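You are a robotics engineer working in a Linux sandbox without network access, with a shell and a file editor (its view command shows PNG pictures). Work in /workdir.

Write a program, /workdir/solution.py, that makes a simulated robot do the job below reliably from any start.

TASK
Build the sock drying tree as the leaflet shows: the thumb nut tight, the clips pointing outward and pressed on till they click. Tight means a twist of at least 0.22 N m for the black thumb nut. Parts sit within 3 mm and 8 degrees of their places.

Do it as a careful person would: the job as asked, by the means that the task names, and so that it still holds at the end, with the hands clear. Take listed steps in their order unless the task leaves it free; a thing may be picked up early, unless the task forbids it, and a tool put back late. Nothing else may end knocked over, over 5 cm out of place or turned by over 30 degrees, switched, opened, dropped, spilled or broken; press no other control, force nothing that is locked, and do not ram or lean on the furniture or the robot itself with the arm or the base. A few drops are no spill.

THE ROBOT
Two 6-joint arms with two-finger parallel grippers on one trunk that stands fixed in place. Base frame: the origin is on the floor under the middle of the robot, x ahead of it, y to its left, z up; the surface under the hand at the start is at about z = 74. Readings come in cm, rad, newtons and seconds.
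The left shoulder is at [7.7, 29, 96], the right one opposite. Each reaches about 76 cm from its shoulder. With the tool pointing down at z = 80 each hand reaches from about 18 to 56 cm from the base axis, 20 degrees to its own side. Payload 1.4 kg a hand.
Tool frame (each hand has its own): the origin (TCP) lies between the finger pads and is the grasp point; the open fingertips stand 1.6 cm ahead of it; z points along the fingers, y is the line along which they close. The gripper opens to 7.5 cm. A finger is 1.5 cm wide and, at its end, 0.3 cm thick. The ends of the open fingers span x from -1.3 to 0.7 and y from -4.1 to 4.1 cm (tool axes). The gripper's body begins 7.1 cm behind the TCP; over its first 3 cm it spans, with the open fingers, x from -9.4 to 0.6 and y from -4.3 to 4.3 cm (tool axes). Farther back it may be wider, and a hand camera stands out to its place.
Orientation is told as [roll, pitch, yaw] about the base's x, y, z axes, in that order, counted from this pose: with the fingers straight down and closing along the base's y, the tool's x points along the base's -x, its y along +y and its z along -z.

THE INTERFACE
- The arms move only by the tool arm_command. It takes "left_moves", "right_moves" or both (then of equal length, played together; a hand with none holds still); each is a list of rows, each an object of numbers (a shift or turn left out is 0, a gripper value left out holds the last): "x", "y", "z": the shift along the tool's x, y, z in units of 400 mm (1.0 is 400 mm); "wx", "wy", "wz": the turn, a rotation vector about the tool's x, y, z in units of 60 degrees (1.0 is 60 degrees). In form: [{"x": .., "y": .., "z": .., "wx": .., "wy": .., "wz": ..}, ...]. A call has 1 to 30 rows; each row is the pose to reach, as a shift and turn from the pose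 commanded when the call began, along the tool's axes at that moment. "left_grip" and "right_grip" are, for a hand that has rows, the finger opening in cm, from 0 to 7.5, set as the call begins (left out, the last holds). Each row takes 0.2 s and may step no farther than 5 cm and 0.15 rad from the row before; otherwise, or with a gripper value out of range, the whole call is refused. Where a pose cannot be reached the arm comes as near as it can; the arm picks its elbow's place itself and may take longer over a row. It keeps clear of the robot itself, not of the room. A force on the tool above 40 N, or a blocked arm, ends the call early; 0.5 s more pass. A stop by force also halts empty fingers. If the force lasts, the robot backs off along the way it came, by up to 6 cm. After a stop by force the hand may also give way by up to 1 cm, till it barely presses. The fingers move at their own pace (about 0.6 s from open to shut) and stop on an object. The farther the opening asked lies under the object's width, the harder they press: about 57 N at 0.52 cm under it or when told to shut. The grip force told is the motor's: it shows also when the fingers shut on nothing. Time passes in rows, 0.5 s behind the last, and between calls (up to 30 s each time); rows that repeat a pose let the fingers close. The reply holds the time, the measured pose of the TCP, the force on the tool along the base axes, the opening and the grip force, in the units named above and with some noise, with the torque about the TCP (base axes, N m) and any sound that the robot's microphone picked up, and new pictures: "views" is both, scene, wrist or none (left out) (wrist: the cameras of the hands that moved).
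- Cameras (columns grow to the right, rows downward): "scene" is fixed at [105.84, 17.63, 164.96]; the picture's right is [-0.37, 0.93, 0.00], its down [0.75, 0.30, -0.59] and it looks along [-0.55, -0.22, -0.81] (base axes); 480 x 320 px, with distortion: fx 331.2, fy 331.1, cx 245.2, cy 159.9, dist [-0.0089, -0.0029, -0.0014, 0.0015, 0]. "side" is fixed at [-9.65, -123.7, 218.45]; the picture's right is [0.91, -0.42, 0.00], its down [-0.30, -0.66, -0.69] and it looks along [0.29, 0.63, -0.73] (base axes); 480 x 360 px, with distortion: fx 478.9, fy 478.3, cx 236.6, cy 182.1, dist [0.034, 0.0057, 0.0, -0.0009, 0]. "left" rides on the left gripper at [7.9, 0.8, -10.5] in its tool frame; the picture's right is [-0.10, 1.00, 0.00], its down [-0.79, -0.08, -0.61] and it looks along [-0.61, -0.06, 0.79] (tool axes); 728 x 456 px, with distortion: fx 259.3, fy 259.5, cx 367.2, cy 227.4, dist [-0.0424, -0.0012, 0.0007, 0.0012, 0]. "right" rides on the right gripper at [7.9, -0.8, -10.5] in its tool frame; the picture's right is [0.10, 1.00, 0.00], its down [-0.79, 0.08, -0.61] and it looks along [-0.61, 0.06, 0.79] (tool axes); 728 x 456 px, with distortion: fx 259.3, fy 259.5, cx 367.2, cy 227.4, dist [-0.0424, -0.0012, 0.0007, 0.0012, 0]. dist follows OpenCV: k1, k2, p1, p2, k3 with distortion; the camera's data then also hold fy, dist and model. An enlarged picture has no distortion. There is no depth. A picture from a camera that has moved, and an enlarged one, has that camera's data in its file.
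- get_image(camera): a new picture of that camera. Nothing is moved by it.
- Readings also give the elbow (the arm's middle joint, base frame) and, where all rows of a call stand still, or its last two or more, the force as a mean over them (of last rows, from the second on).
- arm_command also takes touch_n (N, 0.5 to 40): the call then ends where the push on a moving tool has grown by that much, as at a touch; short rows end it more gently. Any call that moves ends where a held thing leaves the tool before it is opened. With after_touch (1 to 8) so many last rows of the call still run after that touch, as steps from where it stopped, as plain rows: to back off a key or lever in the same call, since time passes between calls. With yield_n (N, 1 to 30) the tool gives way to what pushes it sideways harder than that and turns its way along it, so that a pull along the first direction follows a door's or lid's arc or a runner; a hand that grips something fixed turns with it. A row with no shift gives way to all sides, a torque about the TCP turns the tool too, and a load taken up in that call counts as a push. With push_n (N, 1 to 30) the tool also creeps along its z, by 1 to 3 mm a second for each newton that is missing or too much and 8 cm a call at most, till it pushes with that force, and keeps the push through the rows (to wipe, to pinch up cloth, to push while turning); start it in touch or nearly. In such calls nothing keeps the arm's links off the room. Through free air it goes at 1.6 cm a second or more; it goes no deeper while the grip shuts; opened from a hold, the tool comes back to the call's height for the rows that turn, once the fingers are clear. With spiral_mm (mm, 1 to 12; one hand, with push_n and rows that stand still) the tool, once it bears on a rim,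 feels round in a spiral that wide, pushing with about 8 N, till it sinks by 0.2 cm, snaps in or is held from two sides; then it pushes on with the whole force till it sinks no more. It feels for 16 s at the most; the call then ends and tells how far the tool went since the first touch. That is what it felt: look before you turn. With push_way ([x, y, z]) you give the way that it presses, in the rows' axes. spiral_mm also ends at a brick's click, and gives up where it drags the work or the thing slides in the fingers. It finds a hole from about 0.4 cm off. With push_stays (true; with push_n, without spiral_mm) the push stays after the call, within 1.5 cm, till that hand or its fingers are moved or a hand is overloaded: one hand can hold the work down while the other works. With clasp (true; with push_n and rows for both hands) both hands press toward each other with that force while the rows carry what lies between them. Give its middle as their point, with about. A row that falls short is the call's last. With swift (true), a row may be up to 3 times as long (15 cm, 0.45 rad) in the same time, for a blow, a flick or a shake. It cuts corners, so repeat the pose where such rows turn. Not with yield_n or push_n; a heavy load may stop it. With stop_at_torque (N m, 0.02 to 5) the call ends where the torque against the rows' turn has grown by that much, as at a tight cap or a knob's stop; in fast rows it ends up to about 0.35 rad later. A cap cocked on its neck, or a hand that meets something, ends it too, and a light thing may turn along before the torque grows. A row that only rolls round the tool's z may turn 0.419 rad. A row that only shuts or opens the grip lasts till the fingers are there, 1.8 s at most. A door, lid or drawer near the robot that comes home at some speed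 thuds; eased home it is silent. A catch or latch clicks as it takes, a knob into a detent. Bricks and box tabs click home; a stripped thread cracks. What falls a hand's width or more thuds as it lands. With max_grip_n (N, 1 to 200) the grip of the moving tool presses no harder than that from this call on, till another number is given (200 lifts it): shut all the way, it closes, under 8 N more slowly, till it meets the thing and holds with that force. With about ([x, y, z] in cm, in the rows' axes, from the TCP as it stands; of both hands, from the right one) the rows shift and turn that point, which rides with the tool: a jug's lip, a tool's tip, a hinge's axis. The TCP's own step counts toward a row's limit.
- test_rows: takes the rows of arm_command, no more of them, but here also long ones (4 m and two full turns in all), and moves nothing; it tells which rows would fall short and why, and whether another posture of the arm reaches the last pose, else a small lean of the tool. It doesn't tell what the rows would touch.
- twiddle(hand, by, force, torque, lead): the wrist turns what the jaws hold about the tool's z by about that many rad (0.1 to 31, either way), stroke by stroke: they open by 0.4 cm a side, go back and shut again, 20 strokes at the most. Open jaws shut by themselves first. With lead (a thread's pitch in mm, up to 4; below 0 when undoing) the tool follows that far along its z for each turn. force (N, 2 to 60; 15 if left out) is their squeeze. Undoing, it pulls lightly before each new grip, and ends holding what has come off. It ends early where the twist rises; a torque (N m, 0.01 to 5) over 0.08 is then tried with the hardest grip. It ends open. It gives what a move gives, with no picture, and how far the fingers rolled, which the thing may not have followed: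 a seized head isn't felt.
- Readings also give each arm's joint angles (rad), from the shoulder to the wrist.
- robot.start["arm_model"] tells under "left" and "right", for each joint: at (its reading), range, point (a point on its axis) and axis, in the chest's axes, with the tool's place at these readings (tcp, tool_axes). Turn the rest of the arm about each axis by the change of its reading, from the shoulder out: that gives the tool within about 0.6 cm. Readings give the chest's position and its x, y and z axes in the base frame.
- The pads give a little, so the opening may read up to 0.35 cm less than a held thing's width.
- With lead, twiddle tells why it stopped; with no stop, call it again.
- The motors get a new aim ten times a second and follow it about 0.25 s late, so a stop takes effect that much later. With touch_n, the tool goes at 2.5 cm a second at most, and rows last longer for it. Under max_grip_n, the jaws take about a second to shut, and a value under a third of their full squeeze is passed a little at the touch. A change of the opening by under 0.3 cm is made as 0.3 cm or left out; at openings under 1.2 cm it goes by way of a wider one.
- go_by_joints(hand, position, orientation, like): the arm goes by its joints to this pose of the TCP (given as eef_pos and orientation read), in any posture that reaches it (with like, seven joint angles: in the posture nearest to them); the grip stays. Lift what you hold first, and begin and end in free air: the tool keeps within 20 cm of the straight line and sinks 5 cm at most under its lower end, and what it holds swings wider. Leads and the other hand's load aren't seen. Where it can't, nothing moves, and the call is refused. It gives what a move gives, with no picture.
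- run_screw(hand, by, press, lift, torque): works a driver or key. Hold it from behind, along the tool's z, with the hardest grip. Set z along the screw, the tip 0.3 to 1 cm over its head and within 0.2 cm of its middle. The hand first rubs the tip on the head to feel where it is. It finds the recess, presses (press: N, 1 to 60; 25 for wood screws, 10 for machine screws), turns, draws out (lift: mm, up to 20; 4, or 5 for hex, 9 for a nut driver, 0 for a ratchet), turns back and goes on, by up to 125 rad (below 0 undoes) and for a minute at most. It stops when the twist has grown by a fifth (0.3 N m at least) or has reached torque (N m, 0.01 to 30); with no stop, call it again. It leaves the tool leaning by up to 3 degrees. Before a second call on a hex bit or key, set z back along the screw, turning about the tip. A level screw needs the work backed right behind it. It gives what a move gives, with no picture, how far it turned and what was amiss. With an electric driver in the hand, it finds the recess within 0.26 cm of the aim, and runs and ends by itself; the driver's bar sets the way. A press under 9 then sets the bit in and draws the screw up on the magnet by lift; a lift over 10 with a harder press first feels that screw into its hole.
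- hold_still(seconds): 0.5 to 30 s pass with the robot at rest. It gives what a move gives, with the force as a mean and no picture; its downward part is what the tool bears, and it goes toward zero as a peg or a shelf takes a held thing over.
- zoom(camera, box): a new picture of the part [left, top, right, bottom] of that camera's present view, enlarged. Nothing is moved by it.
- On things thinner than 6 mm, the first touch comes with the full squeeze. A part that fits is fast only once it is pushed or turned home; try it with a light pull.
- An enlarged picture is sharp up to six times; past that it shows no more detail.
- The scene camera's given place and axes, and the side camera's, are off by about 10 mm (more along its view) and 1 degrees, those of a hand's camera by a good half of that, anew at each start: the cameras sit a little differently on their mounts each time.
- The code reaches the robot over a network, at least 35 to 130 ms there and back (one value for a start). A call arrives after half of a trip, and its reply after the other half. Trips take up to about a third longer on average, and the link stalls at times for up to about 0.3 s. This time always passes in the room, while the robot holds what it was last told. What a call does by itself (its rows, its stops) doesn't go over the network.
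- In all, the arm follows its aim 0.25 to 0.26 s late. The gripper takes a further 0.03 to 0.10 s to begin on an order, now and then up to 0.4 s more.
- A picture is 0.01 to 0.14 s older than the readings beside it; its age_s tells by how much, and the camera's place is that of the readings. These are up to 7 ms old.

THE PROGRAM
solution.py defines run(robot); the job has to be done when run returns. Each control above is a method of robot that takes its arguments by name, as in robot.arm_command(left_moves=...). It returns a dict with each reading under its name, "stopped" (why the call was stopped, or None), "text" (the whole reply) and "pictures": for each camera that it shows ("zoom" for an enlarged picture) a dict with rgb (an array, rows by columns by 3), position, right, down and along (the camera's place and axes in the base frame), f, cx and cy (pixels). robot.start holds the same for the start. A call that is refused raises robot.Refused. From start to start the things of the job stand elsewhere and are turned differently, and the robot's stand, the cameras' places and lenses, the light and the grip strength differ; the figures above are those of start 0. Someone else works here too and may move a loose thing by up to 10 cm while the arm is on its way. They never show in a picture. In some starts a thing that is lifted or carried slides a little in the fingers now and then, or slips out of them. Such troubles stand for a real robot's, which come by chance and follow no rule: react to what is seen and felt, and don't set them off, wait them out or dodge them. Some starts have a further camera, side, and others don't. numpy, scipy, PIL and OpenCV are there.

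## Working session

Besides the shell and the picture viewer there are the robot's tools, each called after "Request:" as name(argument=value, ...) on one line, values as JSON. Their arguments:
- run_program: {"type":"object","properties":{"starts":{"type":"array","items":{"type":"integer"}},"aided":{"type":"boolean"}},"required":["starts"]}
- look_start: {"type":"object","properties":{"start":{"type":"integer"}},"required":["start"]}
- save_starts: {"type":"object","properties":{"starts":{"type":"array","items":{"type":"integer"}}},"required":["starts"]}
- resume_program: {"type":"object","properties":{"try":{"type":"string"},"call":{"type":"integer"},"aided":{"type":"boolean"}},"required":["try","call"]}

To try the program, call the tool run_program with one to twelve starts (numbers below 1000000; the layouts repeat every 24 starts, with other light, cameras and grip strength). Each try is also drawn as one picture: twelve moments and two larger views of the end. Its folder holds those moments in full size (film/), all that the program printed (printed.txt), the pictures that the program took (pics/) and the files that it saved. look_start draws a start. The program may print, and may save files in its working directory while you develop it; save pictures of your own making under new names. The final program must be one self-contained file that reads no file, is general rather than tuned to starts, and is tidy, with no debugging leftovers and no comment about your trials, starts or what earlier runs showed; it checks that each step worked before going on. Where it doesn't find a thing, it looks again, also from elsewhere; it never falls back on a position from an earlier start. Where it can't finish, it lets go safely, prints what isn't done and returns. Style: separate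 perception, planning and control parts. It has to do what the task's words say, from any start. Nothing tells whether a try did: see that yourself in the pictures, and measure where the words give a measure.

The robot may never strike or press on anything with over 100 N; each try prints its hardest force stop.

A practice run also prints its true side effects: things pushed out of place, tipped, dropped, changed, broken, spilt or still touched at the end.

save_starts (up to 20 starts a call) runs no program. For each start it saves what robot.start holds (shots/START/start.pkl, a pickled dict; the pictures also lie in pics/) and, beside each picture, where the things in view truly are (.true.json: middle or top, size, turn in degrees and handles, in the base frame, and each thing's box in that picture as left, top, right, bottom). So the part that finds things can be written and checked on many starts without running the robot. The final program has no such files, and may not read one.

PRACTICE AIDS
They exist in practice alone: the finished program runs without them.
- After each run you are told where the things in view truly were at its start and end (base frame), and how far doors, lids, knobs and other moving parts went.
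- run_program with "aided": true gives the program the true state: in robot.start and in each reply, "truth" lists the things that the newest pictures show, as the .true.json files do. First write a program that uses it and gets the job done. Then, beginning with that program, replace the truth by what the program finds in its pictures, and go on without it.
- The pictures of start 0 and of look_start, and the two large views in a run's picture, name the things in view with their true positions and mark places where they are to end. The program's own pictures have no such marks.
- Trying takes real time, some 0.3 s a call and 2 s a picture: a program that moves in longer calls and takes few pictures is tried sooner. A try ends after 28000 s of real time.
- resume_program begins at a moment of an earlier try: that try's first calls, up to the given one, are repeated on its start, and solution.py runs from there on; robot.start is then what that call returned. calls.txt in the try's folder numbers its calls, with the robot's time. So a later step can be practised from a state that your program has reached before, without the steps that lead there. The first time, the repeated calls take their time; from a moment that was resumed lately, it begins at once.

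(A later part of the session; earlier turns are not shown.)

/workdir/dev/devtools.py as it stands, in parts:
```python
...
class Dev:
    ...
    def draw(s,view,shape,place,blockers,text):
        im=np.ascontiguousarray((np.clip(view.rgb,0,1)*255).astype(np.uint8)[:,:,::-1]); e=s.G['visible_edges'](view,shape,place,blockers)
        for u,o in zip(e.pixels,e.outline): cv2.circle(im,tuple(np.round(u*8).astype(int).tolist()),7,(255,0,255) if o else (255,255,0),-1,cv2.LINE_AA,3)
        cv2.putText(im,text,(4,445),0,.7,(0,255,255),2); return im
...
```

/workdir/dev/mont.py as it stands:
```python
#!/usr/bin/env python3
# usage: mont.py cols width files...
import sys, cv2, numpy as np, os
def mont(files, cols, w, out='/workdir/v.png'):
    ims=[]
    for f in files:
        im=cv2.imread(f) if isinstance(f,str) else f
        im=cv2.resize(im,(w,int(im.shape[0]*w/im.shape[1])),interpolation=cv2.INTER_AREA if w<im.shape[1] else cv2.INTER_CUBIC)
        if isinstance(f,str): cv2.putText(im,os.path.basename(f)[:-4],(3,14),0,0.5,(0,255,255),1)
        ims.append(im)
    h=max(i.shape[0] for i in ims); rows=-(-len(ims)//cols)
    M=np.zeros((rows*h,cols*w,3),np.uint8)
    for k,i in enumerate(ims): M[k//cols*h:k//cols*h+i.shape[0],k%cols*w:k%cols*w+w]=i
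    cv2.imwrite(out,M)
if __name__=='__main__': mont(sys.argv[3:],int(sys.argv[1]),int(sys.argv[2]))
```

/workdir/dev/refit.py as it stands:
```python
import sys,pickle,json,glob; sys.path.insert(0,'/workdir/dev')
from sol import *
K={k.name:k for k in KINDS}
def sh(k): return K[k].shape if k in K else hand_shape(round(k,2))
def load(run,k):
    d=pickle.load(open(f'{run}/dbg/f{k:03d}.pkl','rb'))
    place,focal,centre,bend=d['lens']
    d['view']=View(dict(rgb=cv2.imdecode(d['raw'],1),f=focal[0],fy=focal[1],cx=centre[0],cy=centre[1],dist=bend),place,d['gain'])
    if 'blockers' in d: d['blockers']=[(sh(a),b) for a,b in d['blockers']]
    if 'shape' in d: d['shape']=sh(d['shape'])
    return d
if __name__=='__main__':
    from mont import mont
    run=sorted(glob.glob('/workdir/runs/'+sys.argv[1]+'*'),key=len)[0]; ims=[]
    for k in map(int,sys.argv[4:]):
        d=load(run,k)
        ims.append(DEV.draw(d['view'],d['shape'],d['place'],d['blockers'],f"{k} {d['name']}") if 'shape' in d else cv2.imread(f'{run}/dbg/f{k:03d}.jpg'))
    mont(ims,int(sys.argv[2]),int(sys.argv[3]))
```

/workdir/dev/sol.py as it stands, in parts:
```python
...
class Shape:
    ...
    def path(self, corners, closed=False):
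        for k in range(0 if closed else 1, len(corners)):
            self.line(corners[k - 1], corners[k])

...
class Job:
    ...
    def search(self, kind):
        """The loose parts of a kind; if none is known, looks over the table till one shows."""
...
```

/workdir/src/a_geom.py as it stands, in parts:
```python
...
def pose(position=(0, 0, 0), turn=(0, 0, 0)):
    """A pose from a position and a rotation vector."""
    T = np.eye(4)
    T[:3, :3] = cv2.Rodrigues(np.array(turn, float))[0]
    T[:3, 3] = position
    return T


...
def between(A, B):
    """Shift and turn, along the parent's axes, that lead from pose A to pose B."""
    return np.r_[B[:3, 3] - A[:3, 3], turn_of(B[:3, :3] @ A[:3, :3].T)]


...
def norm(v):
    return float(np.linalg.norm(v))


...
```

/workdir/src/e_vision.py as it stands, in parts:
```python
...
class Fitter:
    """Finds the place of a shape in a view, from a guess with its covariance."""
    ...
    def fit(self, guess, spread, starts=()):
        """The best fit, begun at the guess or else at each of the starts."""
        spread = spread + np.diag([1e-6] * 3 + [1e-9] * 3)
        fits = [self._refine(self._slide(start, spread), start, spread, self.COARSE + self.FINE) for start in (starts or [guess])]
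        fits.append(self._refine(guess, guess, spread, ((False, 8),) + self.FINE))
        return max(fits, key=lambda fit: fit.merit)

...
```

View /workdir/v.png

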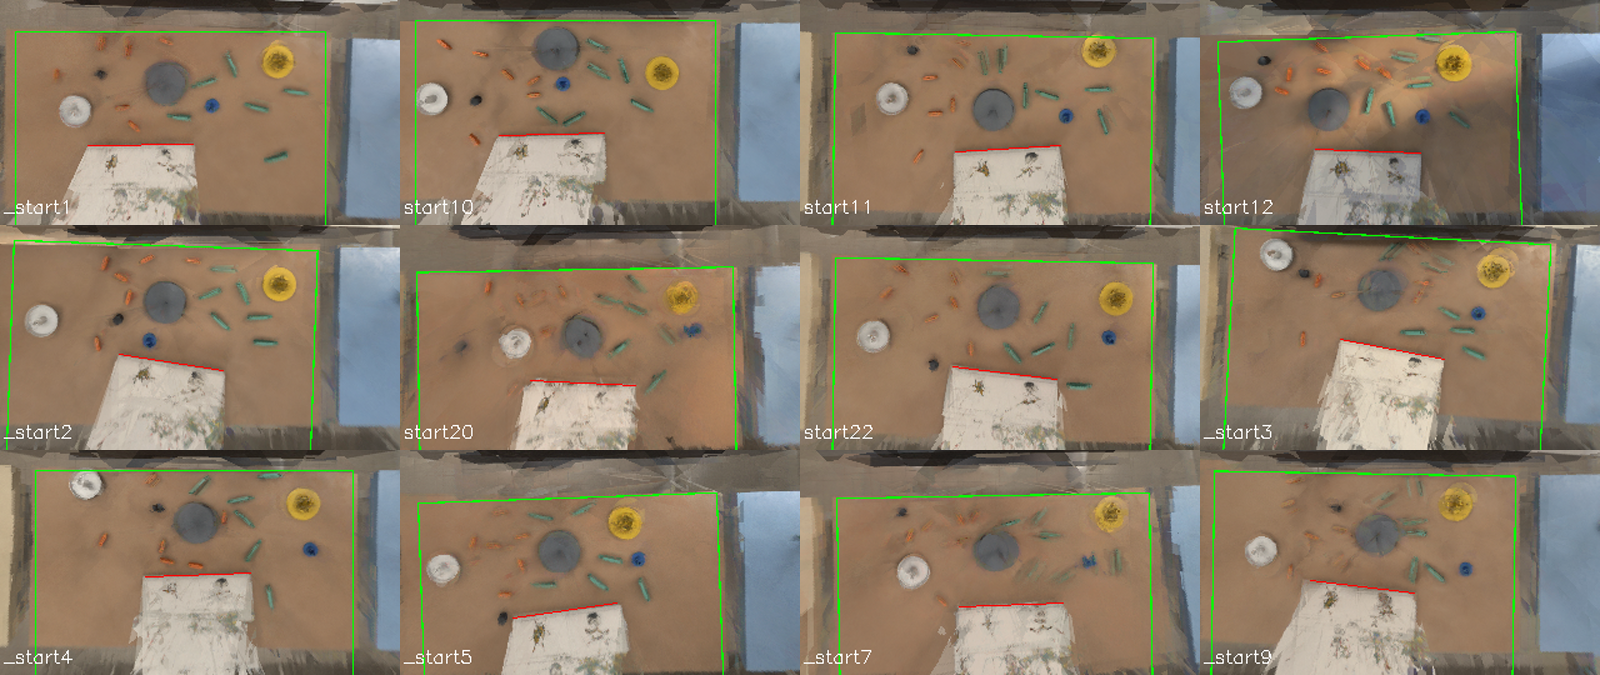

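```bash
cd /workdir && cat > /tmp/f.py <<'EOF'
import sys,re; sys.path.insert(0,'/workdir/dev')
from refit import *
from mont import mont
ims=[]
for run in sorted(glob.glob('/workdir/runs/024*')):
    ks=[int(m[1]) for l in open(run+'/dbg/log.txt') if (m:=re.search(r'fit (\d+) fingers',l))]
    for k in ks:
        d=load(run,k); g=d['guess']
        starts=[g@pose(s) for s in np.vstack([np.zeros(3),np.eye(3),-np.eye(3)])*.6]
        f=Fitter(d['view'],d['shape'],[]).fit(g,d['spread'],starts)
        old=between(g,d['place']); new=between(g,f.place)
        print(run[-7:],k,f.exact,'%.2f %.2f %.2f'%(f.outline,f.detail,f.colour),(old[:3]*10).round(1),(new[:3]*10).round(1))
        if not f.exact or np.abs(old-new)[:3].max()>.1: ims.append(DEV.draw(d['view'],d['shape'],f.place,[],f'{run[-7:]} {k}'))
mont(ims[:12],3,600)
EOF
python3 /tmp/f.py
```

```text
_start1 1 True 0.99 0.99 0.97 [ 5.3 -2.3 -3.7] [ 5.3 -2.3 -3.7]
_start1 2 True 0.98 0.98 0.86 [-0.   0.  -0.2] [-0.   0.  -0.2]
_start1 41 True 0.98 0.98 1.00 [ 5.9 -4.  -5. ] [ 7.8 -5.  -9.6]
_start1 42 True 0.98 0.98 0.96 [ 1.5 -0.9 -3.7] [ 1.5 -0.9 -3.7]
start10 1 True 0.99 0.99 0.98 [2.  1.  1.4] [2.  1.  1.4]
start10 2 True 0.99 0.99 0.84 [-0.   0.1  0. ] [-0.   0.1  0. ]
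start10 33 True 0.99 0.99 1.00 [ 4.8 -1.1 -8.3] [ 4.8 -1.1 -8.3]
start10 34 True 0.99 0.99 0.98 [-0.1  0.2  0.3] [-0.1  0.2  0.3]
start11 1 True 1.00 1.00 1.00 [ 2.6  1.4 -4.7] [ 2.6  1.4 -4.8]
start11 2 True 1.00 1.00 0.87 [0.  0.  0.1] [0.  0.  0.1]
start11 45 True 1.00 1.00 1.00 [ 0.9 -3.  -9.2] [ 0.9 -3.  -9.2]
start11 46 True 1.00 1.00 0.97 [-0.  -0.1 -0.2] [-0.  -0.1 -0.2]
start12 1 True 1.00 1.00 1.00 [-3.9  2.2  3.3] [-3.9  2.1  3.4]
start12 2 True 1.00 1.00 0.95 [-0.   0.   0.2] [-0.   0.   0.2]
start12 50 True 0.99 0.99 1.00 [-0.   1.  -5.8] [-0.1  1.1 -5.8]
start12 51 True 1.00 1.00 0.92 [-0.   0.1  0. ] [-0.   0.1  0. ]
_start2 1 True 0.99 0.99 1.00 [12.7  4.2  9.5] [12.7  4.2  9.5]
_start2 2 True 0.99 0.99 0.89 [ 0.  0. -0.] [ 0.  0. -0.]
_start2 41 True 0.99 0.99 1.00 [ 5.5  2.3 -0.3] [ 5.5  2.3 -0.3]
_start2 42 True 0.99 0.99 0.99 [-0.   0.1  0. ] [-0.   0.1  0. ]
start20 1 True 0.99 0.99 0.99 [-2.4 -2.   5.4] [-2.4 -2.   5.3]
start20 2 True 1.00 1.00 0.89 [-2.3 -1.9  5.8] [-2.4 -1.9  5.5]
start20 50 True 1.00 1.00 0.89 [-2.1  1.6  8.9] [-3.1  2.2 11.5]
start20 51 True 0.98 0.98 0.86 [0.1 0.5 0.1] [-2.9  2.5 11. ]
start22 1 True 1.00 1.00 0.99 [ 7.  -2.4 -0.5] [ 7.  -2.4 -0.5]
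start22 2 True 0.99 0.99 0.86 [-0.  0. -0.] [-0.  0. -0.]
start22 44 True 0.99 0.99 1.00 [-5.2  0.6  1.7] [-5.2  0.6  1.7]
start22 45 True 1.00 1.00 0.91 [-0.  -0.1  0.2] [-0.  -0.1  0.2]
_start3 1 True 1.00 1.00 1.00 [ 5.2 -2.2 -1.2] [ 5.2 -2.1 -1.3]
_start3 2 True 0.98 0.98 0.95 [ 0.   0.2 -0. ] [ 0.   0.2 -0. ]
_start3 38 True 0.99 0.99 1.00 [-5.1  3.6 -1. ] [-5.1  3.6 -1. ]
_start3 39 True 1.00 1.00 0.92 [-0.   0.1  0.2] [-0.   0.1  0.2]
_start4 1 True 0.99 0.99 1.00 [-7.7  2.9 12.6] [-7.7  2.9 12.6]
_start4 2 True 0.99 0.99 0.84 [-0.   0.1  0.2] [-0.   0.1  0.2]
_start4 42 True 0.99 0.99 1.00 [-0.2  1.5  2.4] [-0.2  1.5  2.4]
_start4 43 True 1.00 1.00 0.93 [ 0.  -0.2  0.1] [ 0.  -0.2  0.1]
_start5 1 True 1.00 1.00 1.00 [2.7 6.4 2.4] [2.7 6.4 2.4]
_start5 2 True 1.00 1.00 0.93 [-0.  0.  0.] [-0.  0.  0.]
_start5 39 True 0.99 0.99 1.00 [ 4.5  2.5 -0.2] [ 4.5  2.5 -0.2]
_start5 40 True 0.99 0.99 1.00 [-0.   0.1 -0.1] [-0.   0.1 -0.1]
_start7 1 True 1.00 1.00 1.00 [-5.7  1.3 12.2] [-5.7  1.3 12.2]
_start7 2 True 1.00 1.00 0.98 [-0.   0.2  0.1] [-0.   0.2  0.1]
_start7 47 True 0.99 0.99 0.90 [-0.1  0.3 -4.2] [-0.1  0.3 -4.2]
_start7 48 True 1.00 1.00 0.91 [-0.   0.1 -0. ] [-0.   0.1 -0. ]
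_start9 1 True 0.99 0.99 1.00 [-4.3 -2.  -3.2] [-4.3 -2.  -3.2]
_start9 2 True 1.00 1.00 0.86 [-0.   0.   0.1] [-0.   0.   0.1]
_start9 37 True 0.99 0.99 1.00 [-3.   4.3 10.3] [-3.   4.3 10.3]
_start9 38 True 1.00 1.00 0.98 [-0.  -0.   0.1] [-0.  -0.   0.1]
```

View /workdir/v.png

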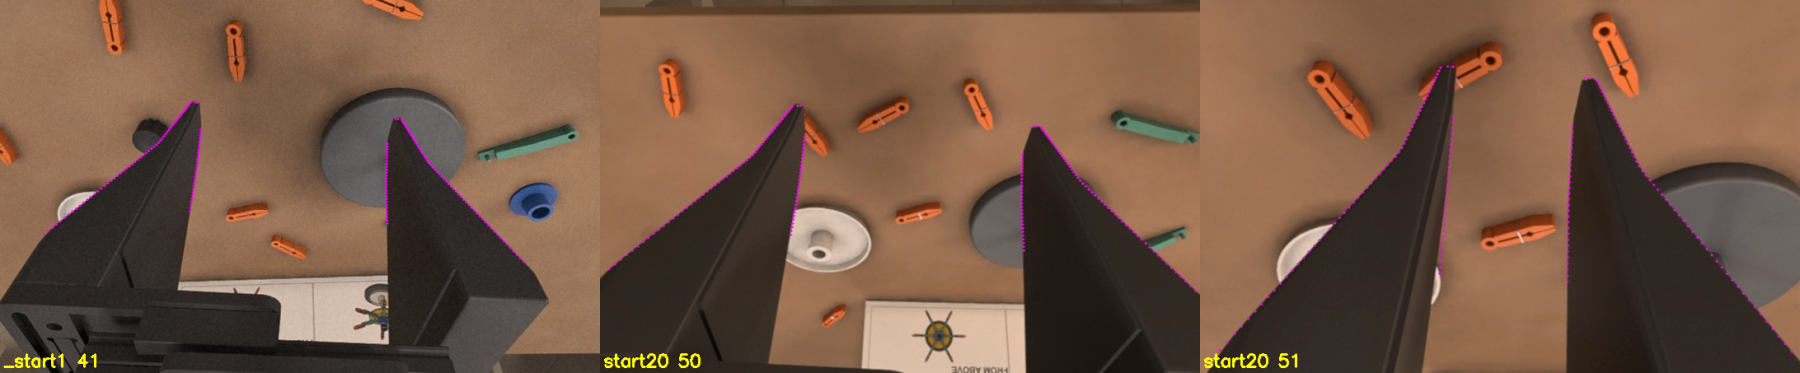

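```bash
cd /workdir && awk '$1>=138 && $1<=156' runs/024_start7/dbg/log.txt | cut -c1-220; echo; awk '$1>=515 && $1<=534' runs/024_start20/dbg/log.txt | cut -c1-220; echo; awk '$1>=905 && $1<=940' runs/024_start9/dbg/log.txt | cut -c1-260; cat runs/024_start7/printed.txt | tail -20
```

```text
 138 glance 94 ['clip', 'clip', 'clip']
 139 fit 95 clip OK seen 30.2 out 0.99 det 0.99 col 0.98 at [ 37.78 -15.34  74.01] yaw -145.8 tilt 0.0 d [-0.08  0.54  0.07] [ 0.03 -0.01  0.09]
 140 move r [ 35.97 -16.59  76.68] miss [ 0.3  3.  -4.5  8.4  0.5 -3.1] F [0.2 0.  0. ] T [-0.03 -0.01 -0.02] w 3.05
 141 ease r [ 36.06 -16.5   75.98] miss [ 2.  -5.1  2.8 -2.3 -0.7  0.2] F [-1.  -0.5 -0.1] T [0. 0. 0.] w 3.05
 141 settle [-0.11 -0.68 -1.13] [-0.07  0.23 -0.11]
 142 ## gripped 1.23 of 1.25
 143 move r [ 36.   -16.61  79.28] miss [-1.3  5.5  1.6 -2.8  0.3  0.7] F [-1.6  0.3 -1.5] T [0.02 0.   0.  ] w 1.23
 144 fit 96 held clip OK seen 23.0 out 0.98 det 0.98 col 0.96 at [ 37.76 -15.46  77.29] yaw -146.9 tilt 0.7 d [ 0.59 -0.14 -0.01] [-0.67  0.12 -1.09]
 144 ## put down clip [ 24.  -42.   74.6] -120.0
 145 move r [ 24.1  -42.01  79.51] miss [ 2.8  4.4 -7.1  5.4 -1.3  4.4] F [ 0.  -0.3 -1.4] T [0.01 0.06 0.01] w 1.23
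 146 glance 97 []
 147 fit 98 held clip OK seen 23.0 out 0.98 det 0.99 col 0.98 at [ 25.13 -40.15  77.57] yaw -120.1 tilt 0.5 d [0.53 0.16 0.14] [-0.48 -0.02 -1.16]
 148 move r [ 24.01 -41.99  76.78] miss [ 0.1  0.3 -2.3  4.2  1.2 -0.1] F [-0.3  0.4  1.4] T [ 0.01 -0.01  0.02] w 1.23
 149 ease r [ 24.09 -42.05  75.89] miss [-2.7  2.5  0.1 -6.5  3.6 -2.7] F [ 0.8 -0.2 -0.6] T [-0.02 -0.01  0.02] w 1.23
 150 ## reply None ['heard: thud']
 151 move r [ 24.1  -42.14  79.35] miss [-4.2 -1.8  3.5 -7.8  1.6 -4. ] F [ 1.5  0.2 -1.4] T [-0.02 -0.02  0.01] w 2.73
 152 fit 99 clip BAD seen 32.9 out 0.03 det 0.06 col 0.00 at [ 25.09 -40.45  74.  ] yaw -121.0 tilt 0.0 d [-0.54 -2.34 -0.03] [-0.02  0.01 -1.02]
 152 fit 100 clip moved BAD seen 32.9 out 0.04 det 0.06 col 0.00 at [ 25.09 -40.45  74.  ] yaw -121.0 tilt 0.0 d [-0.56 -2.4   0.02] [-0.01 -0.01 -0.99]
 152 ## checkpoint 152 sim 159 real 182
 152 ## grasp clip right [ 35.19 -10.55  74.6 ] cost 2.416 pitch 0.0 skew 0.0
 153 move r [ 35.31 -10.57  79.4 ] miss [ 0.1  1.2 -4.4  1.5 -4.5 -2.1] F [-1.1 -0.6  1. ] T [0.03 0.   0.  ] w 3.02
 154 glance 101 ['drip collar', 'clip', 'clip']
 155 fit 102 new drip collar BAD seen 45.8 out 0.10 det 0.06 col 0.02 at [50.71  5.03 73.96] yaw 0.0 tilt 0.1 d [ 1.38  3.52 -0.42] [-0.01  0.1   0.  ]
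 156 fit 103 clip OK seen 33.0 out 0.98 det 0.98 col 0.98 at [ 36.86 -11.3   73.99] yaw 150.8 tilt 0.4 d [-1.55  2.84 -0.14] [0.33 0.16 0.27]

 515 move l [36.96 33.72 81.74] miss [-0.  -0.1  1.1  3.7 -1.1 -3.4] F [-0.4  0.2  0.8] T [ 0.02  0.05 -0.02] w 4.2
 516 glance 276 ['hub', 'arm', 'arm', 'clip', 'clip']
 517 fit 277 new arm OK seen 40.0 out 0.81 det 0.85 col 0.88 at [45.25 20.35 73.42] yaw -110.9 tilt 0.8 d [38.79 67.41 -5.79] [  -0.53    1.07 -179.01]
 518 fit 278 new clip OK seen 13.6 out 0.62 det 0.51 col 0.81 at [ 80.12 -40.4   73.77] yaw -53.8 tilt 0.2 d [-4.48  8.1  -2.25] [  0.27  -0.19 179.02]
 518 ## surplus arm [32.48 13.76 74.7 ]
 519 fit 279 hub OK seen 131.7 out 0.59 det 0.69 col 0.83 at [40.01 33.72 73.4 ] yaw 10.5 tilt 1.1 d [24.1  -0.58 -5.95] [-0.84 -0.74 -0.02]
 519 fit 280 hub moved BAD seen 130.8 out 0.42 det 0.42 col 0.18 at [39.41 33.8  73.83] yaw 10.0 tilt 0.3 d [18.08  0.16 -1.69] [-0.28  0.15 -0.6 ]
 520 move l [38.08 34.12 81.89] miss [-2.2 -1.5 -0.3 -1.2  0.8  3.1] F [-1.3  0.3  0.3] T [ 0.03 -0.01 -0.02] w 4.2
 521 move l [37.94 34.08 78.73] miss [-1.6 -4.8  5.7 -4.   0.5 -5.1] F [-0.1 -0.2  1. ] T [-0.01  0.04 -0.02] w 4.2
 522 ease l [38.05 34.2  78.35] miss [ -0.2 -12.3  -3.7  12.3   3.   -1.9] F [-0.1 -0.3  2.3] T [-0.01  0.04  0.  ] w 4.23
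 522 settle [-0.62 -0.49 -3.98] [-0.16  0.15 -0.14]
 523 ease l [38.16 34.18 78.02] miss [-0.2 -3.6  1.7 -7.7  1.4 -2.4] F [-0.9 -0.6  1.7] T [-0.02  0.03 -0.01] w 4.23
 523 settle [-1.73 -0.29 -0.68] [-0.1   0.49 -0.14]
 524 ease l [38.06 34.22 77.79] miss [ 2.2  4.   2.  -9.7 -0.9  0.3] F [-0.6  0.5  0.3] T [-0.02 -0.03  0.02] w 4.22
 524 settle [-0.69 -0.66  1.63] [ 0.02  0.18 -0.09]
 525 ease l [37.92 34.13 77.66] miss [ 0.9  8.9  0.4 -4.2 -2.9  1.7] F [-0.4 -0.5 -0.3] T [-0.01 -0.03  0.  ] w 4.22
 525 settle [0.83 0.25 2.93] [ 0.18 -0.3   0.08]
 526 ## gripped 4.12 of 2.0
 527 ## TROUBLE the fingers did not close well on the hub ['build', 'advance', 'take', 'close_on']
 527 ## checkpoint 527 sim 999 real 1003
 528 move l [37.47 34.11 80.21] miss [-0.7 10.1  6.2  0.4  1.4  2.5] F [ 0.   0.7 -1.3] T [ 0.01  0.   -0.01] w 4.19
 528 ## checkpoint 528 sim 1001 real 1005
 528 ## grasp hub left [38.28 34.13 74.38] cost 1.058 pitch 15.0 skew 0.0
 529 move l [37.78 33.86 81.57] miss [-0.9 12.4 -1.7  7.1 -2.2  3.8] F [ 0.1  0.7 -2.1] T [ 0.02  0.07 -0.01] w 4.19
 530 glance 281 ['arm', 'arm', 'thumb nut']
 531 fit 282 new thumb nut BAD seen 2.9 out 0.52 det 0.59 col 0.24 at [39.81 39.34 74.  ] yaw 0.0 tilt 0.0 d [-73.25  -7.07  -0.04] [0.   0.01 0.  ]
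 532 fit 283 hub BAD seen 128.7 out 0.18 det 0.24 col 0.73 at [41.06 33.19 74.12] yaw 8.7 tilt 0.4 d [27.85 -9.39  1.42] [ 0.12 -0.35 -1.67]
 532 fit 284 hub moved BAD seen 123.0 out 0.25 det 0.26 col 0.94 at [40.17 38.51 74.04] yaw -14.3 tilt 0.2 d [18.93 43.77  0.61] [  0.12  -0.08 -24.69]
 532 ## TROUBLE the hub is not where it was seen ['build', 'advance', 'take', 'approach']
 532 ## checkpoint 532 sim 1004 real 1010
 533 move l [37.7  33.88 81.53] miss [ 0.3  1.6 -0.8  1.9  0.7 -1.7] F [ 0.3 -0.2 -1.1] T [-0.01  0.01  0.02] w 4.19
 533 ## checkpoint 533 sim 1005 real 1011
 534 move l [24.13 21.52 97.81] miss [-4.9  8.4  0.2  0.2  5.9 -6.5] F [ 0.   0.3 -1.7] T [-0.02 -0.01  0.  ] w 4.79

 906 move r [26.08  3.33 92.66] miss [-1.   7.  -3.3  3.   0.  -1.4] F [-0.4  0.1 -1.1] T [ 0.   -0.02  0.  ] w 2.0
 907 fit 336 arm OK seen 22.6 out 0.94 det 0.93 col 0.95 at [33.99 -1.9  86.74] yaw 145.7 tilt 1.4 d [0.48 0.3  0.49] [0.37 0.46 0.03]
 908 fit 337 clip OK seen 30.1 out 0.98 det 0.98 col 0.98 at [26.99  2.85 87.26] yaw 145.7 tilt 1.4 d [ 0.52 -0.2  -0.87] [ 0.14 -0.09 -0.01]
 908 ## confirm clip True [-0.48 -0.12 -0.74] [-0.19  0.01 -0.  ]
 908 ## checkpoint 908 sim 1612 real 2483
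 908 ## grasp clip right [ 18.97 -44.41  74.61] cost 4.713 pitch 30.0 skew 0.0
 909 move r [ 19.61 -46.05  79.61] miss [ 6.6 -1.9 -6.4  5.6 -2.7  0.2] F [0.7 0.2 0.6] T [0.03 0.02 0.02] w 3.01
 910 glance 338 []
 911 fit 339 clip OK seen 23.1 out 0.98 det 0.98 col 0.98 at [ 17.84 -42.47  73.96] yaw -71.6 tilt 0.6 d [-4.77 -0.55 -0.56] [0.04 0.58 0.27]
 912 move r [ 19.52 -46.13  79.56] miss [ 0.9 -0.4 -7.7  2.8  5.3  0.5] F [-0.5  0.   0.6] T [-0.03  0.   -0.01] w 3.01
 913 move r [ 19.35 -46.01  76.96] miss [ 1.  -7.  -0.1  3.4  2.7  0.3] F [-0.4  0.   0.6] T [0.01 0.02 0.01] w 3.01
 914 ease r [ 19.47 -46.17  75.99] miss [ 1.7  1.5 -8.7  2.4 -0.2  1.3] F [-0.1 -0.9  0.4] T [ 0.01  0.   -0.01] w 3.01
 914 settle [-1.12  1.71 -0.15] [ 0.19 -0.01 -0.07]
 915 ease r [ 19.33 -46.02  75.96] miss [-0.2  2.  -2.6  1.3 -0.5 -0.1] F [ 0.1 -0.9  1.1] T [ 0.   -0.04  0.  ] w 3.01
 915 settle [0.28 0.1  0.08] [-0.08 -0.11 -0.02]
 916 ## gripped 1.3 of 1.25
 917 move r [ 19.32 -46.02  79.31] miss [ 0.8  8.  -3.8 -2.   0.9  0.5] F [ 0.1 -0.7 -0.5] T [-0.06  0.02  0.  ] w 1.3
 918 fit 340 held clip OK seen 18.7 out 0.96 det 0.97 col 0.97 at [ 18.08 -42.37  77.27] yaw -70.4 tilt 1.7 d [-0.71  0.77 -1.04] [ 0.03 -1.98  1.66]
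 918 ## put down clip [ 24.  -48.   74.6] -20.0
 919 move r [ 25.59 -48.71  79.53] miss [-5.1 -5.3  3.7 -6.8  3.4  1.6] F [-1.6  1.1 -0.1] T [-0.02 -0.03 -0.03] w 1.3
 920 glance 341 []
 921 fit 342 held clip OK seen 19.6 out 0.98 det 0.96 col 0.66 at [ 21.97 -47.42  77.53] yaw -20.4 tilt 2.4 d [-1.27 -0.69 -0.36] [-0.55 -0.11  1.78]
 922 move r [ 25.76 -48.74  76.91] miss [-1.1 -1.6 -7.3  3.9  1.2 -1.1] F [ 0.4  0.2 -0.9] T [ 0.01 -0.01  0.  ] w 1.3
 923 ease r [ 25.6  -48.62  75.87] miss [ 0.   2.4  0.4 -3.3 -1.4  0.4] F [-1.5  1.1  0. ] T [0.   0.01 0.  ] w 1.3
 925 move r [ 25.53 -48.5   79.18] miss [ 1.3  8.5 -0.7 -1.  -0.2  1. ] F [-0.6 -0.3 -1.2] T [ 0.   -0.04 -0.01] w 2.79
 926 fit 343 clip OK seen 23.2 out 1.00 det 1.00 col 0.86 at [ 22.02 -47.33  73.91] yaw -20.1 tilt 0.1 d [ 0.42 -0.43 -0.95] [-0.05 -0.12 -0.1 ]
 926 ## checkpoint 926 sim 1648 real 2511
 926 ## grasp clip right [ 23.95 -48.03  74.6 ] cost 1.038 pitch 15.0 skew 0.0
 927 move r [ 22.59 -47.42  79.29] miss [-0.2  3.4  4.1  0.9 -0.2 -1.7] F [ 0.3 -0.9  0.1] T [0.04 0.02 0.  ] w 3.1
 928 glance 344 ['clip']
 929 fit 345 clip OK seen 28.1 out 0.99 det 0.99 col 0.96 at [ 22.16 -47.28  74.01] yaw -20.3 tilt 0.1 d [1.81 0.25 0.16] [ 0.01 -0.11 -0.19]
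 930 move r [ 22.87 -47.44  79.44] miss [ 2.8 -1.3  2.8 -1.8 -0.2  3.4] F [ 1.6 -0.2 -1.1] T [ 0.01 -0.03  0.  ] w 3.1
 931 ## reply None ["right hand out of reach, approached as far as the arm can: row 4 (row 4: the arm would meet the robot's body; short by 0.6 cm and 0.0 rad)"]
 931 move r [ 22.67 -47.37  78.18] miss [ -1.7 -62.2 -10.8  75.    1.4  -0.5] F [ 0.4 -0.6  0.6] T [ 0.    0.01 -0.01] w 3.1
 932 ## reply None ["right hand out of reach, approached as far as the arm can: row 15 (row 15: the arm would meet the robot's body; short by 0.5 cm and 0.017 rad)"]
 932 ease r [ 22.71 -47.29  78.15] miss [  2.6 -98.  -14.7 110.5  -0.2   3.2] F [0.3 1.4 0.7] T [-0.01  0.01 -0.01] w 3.1
 932 settle [  1.83  -2.96 -21.8 ] [-0.1  -0.05  0.04]
 933 ## reply None ["right hand out of reach, approached as far as the arm can: row 13 (row 13: the arm would meet the robot's body; short by 0.5 cm and 0.035 rad)"]
 933 ease r [ 22.3  -46.93  78.64] miss [  -1.8 -131.    -4.7  138.1    3.1    3.2] F [ 0.6 -1.3  0.2] T [ 0.02  0.04 -0.01] w 3.1
 933 settle [  5.94  -6.6  -26.66] [-0.43 -0.11  0.24]
 934 ease r [ 22.23 -46.83  78.78] miss [  -3.  -143.2    1.7  140.3    8.    -3.9] F [0.5 0.1 0.7] T [ 0.02 -0.01  0.04] w 3.1
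 934 settle [  6.5   -7.59 -28.07] [-0.38  0.18 -0.15]
 935 ## reply None ["right hand out of reach, approached as far as the arm can: row 19 (row 19: the arm would meet the robot's body; short by 0.3 cm and 0.017 rad)"]
 935 ease r [ 22.18 -46.91  78.78] miss [  -1.2 -139.7   -3.1  145.    -1.5    1.9] F [ 0.3 -0.5  0.6] T [ 0.01 -0.02 -0.01] w 3.1
 935 settle [  7.14  -6.76 -28.08] [-0.24 -0.31  0.2 ]
 936 ## gripped 0.0 of 1.25
 937 ## TROUBLE the fingers did not close well on the clip ['build', 'advance', 'take', 'close_on']
 937 ## checkpoint 937 sim 1673 real 2525
 938 move r [ 20.31 -45.12  86.03] miss [ -2.1 -76.6 -47.7 128.    1.9  -2.7] F [ 0.5  0.4 -0.4] T [-0.02  0.01 -0.08] w 2.99
 938 ## checkpoint 938 sim 1674 real 2526
 938 ## grasp clip right [ 24.05 -48.01  74.6 ] cost 3.287 pitch 10.0 skew 0.0
 939 move r [ 22.28 -46.96  81.76] miss [ -2.3 -98.7  -8.8 111.1   2.4  -2.1] F [-0.8 -1.6  1.6] T [0.   0.02 0.01] w 2.99
 940 glance 346 ['clip']
Trying again: the hub doesn't go on.
Trying again: the hub doesn't go on.
Trying again: the hub doesn't go on.
Trying again: the hub doesn't go on.
Trying again: the hub doesn't go on.
Trying again: the hub doesn't go on.
Trying again: the hub doesn't go on.
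Trying again: the hub doesn't go on.
Trying again: the hub doesn't go on.
```

```bash
cd /workdir && cat > /tmp/s.py <<'EOF'
import glob,re,numpy as np
for run in sorted(glob.glob('runs/024*')):
    prev=None; out=[]; n=0
    for l in open(run+'/dbg/log.txt'):
        if '## gripped' in l: prev=None; n+=1
        m=re.match(r'\s*(\d+) fit (\d+) held (swung )?(.*?) (OK|BAD) seen (\S+) out (\S+) det (\S+).* d \[(.*?)\] \[(.*?)\]',l)
        if m and not m[3]:
            d=np.array(m[9].split(),float); r=np.array(m[10].split(),float)
            if prev is not None and m[5]=='OK' and np.linalg.norm(d-prev)>2.0 and m[4] in('arm','clip','hub'): out.append(f'{m[1]}:{m[4]}:{np.linalg.norm(d-prev):.1f}')
            if m[5]=='OK': prev=d
    print(run[-7:],n,'grips',' '.join(out)[:400])
EOF
python3 /tmp/s.py; grep -l slipped runs/*/printed.txt; cat runs/024_start11/calls.txt | sed -n 95,104p | cut -c1-200
```

```text
_start1 13 grips 109:arm:2.2 251:hub:3.2 276:hub:4.0 305:hub:2.7 539:hub:4.5 825:hub:4.4
start10 30 grips 171:arm:3.5 420:arm:3.0
start11 23 grips 260:hub:2.3 424:arm:4.6 990:clip:3.2
start12 17 grips 
_start2 20 grips 324:arm:2.2 435:arm:2.4
start20 11 grips 
start22 0 grips 
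_start3 8 grips 119:arm:2.0
_start4 0 grips 
_start5 20 grips 558:arm:3.9 692:arm:2.5 707:arm:2.3 752:arm:2.1 786:arm:3.1 801:arm:2.6
_start7 15 grips 374:hub:5.5 460:hub:5.5 479:hub:3.8 566:hub:3.6
_start9 23 grips 152:arm:2.3 791:clip:2.1 965:clip:2.5
95 66.5 s arm_command
96 66.7 s get_image
97 66.9 s zoom
98 73.8 s arm_command
99 73.9 s get_image
100 74.9 s arm_command
101 80.1 s arm_command
102 84.3 s arm_command
103 84.4 s get_image
104 84.7 s zoom
```

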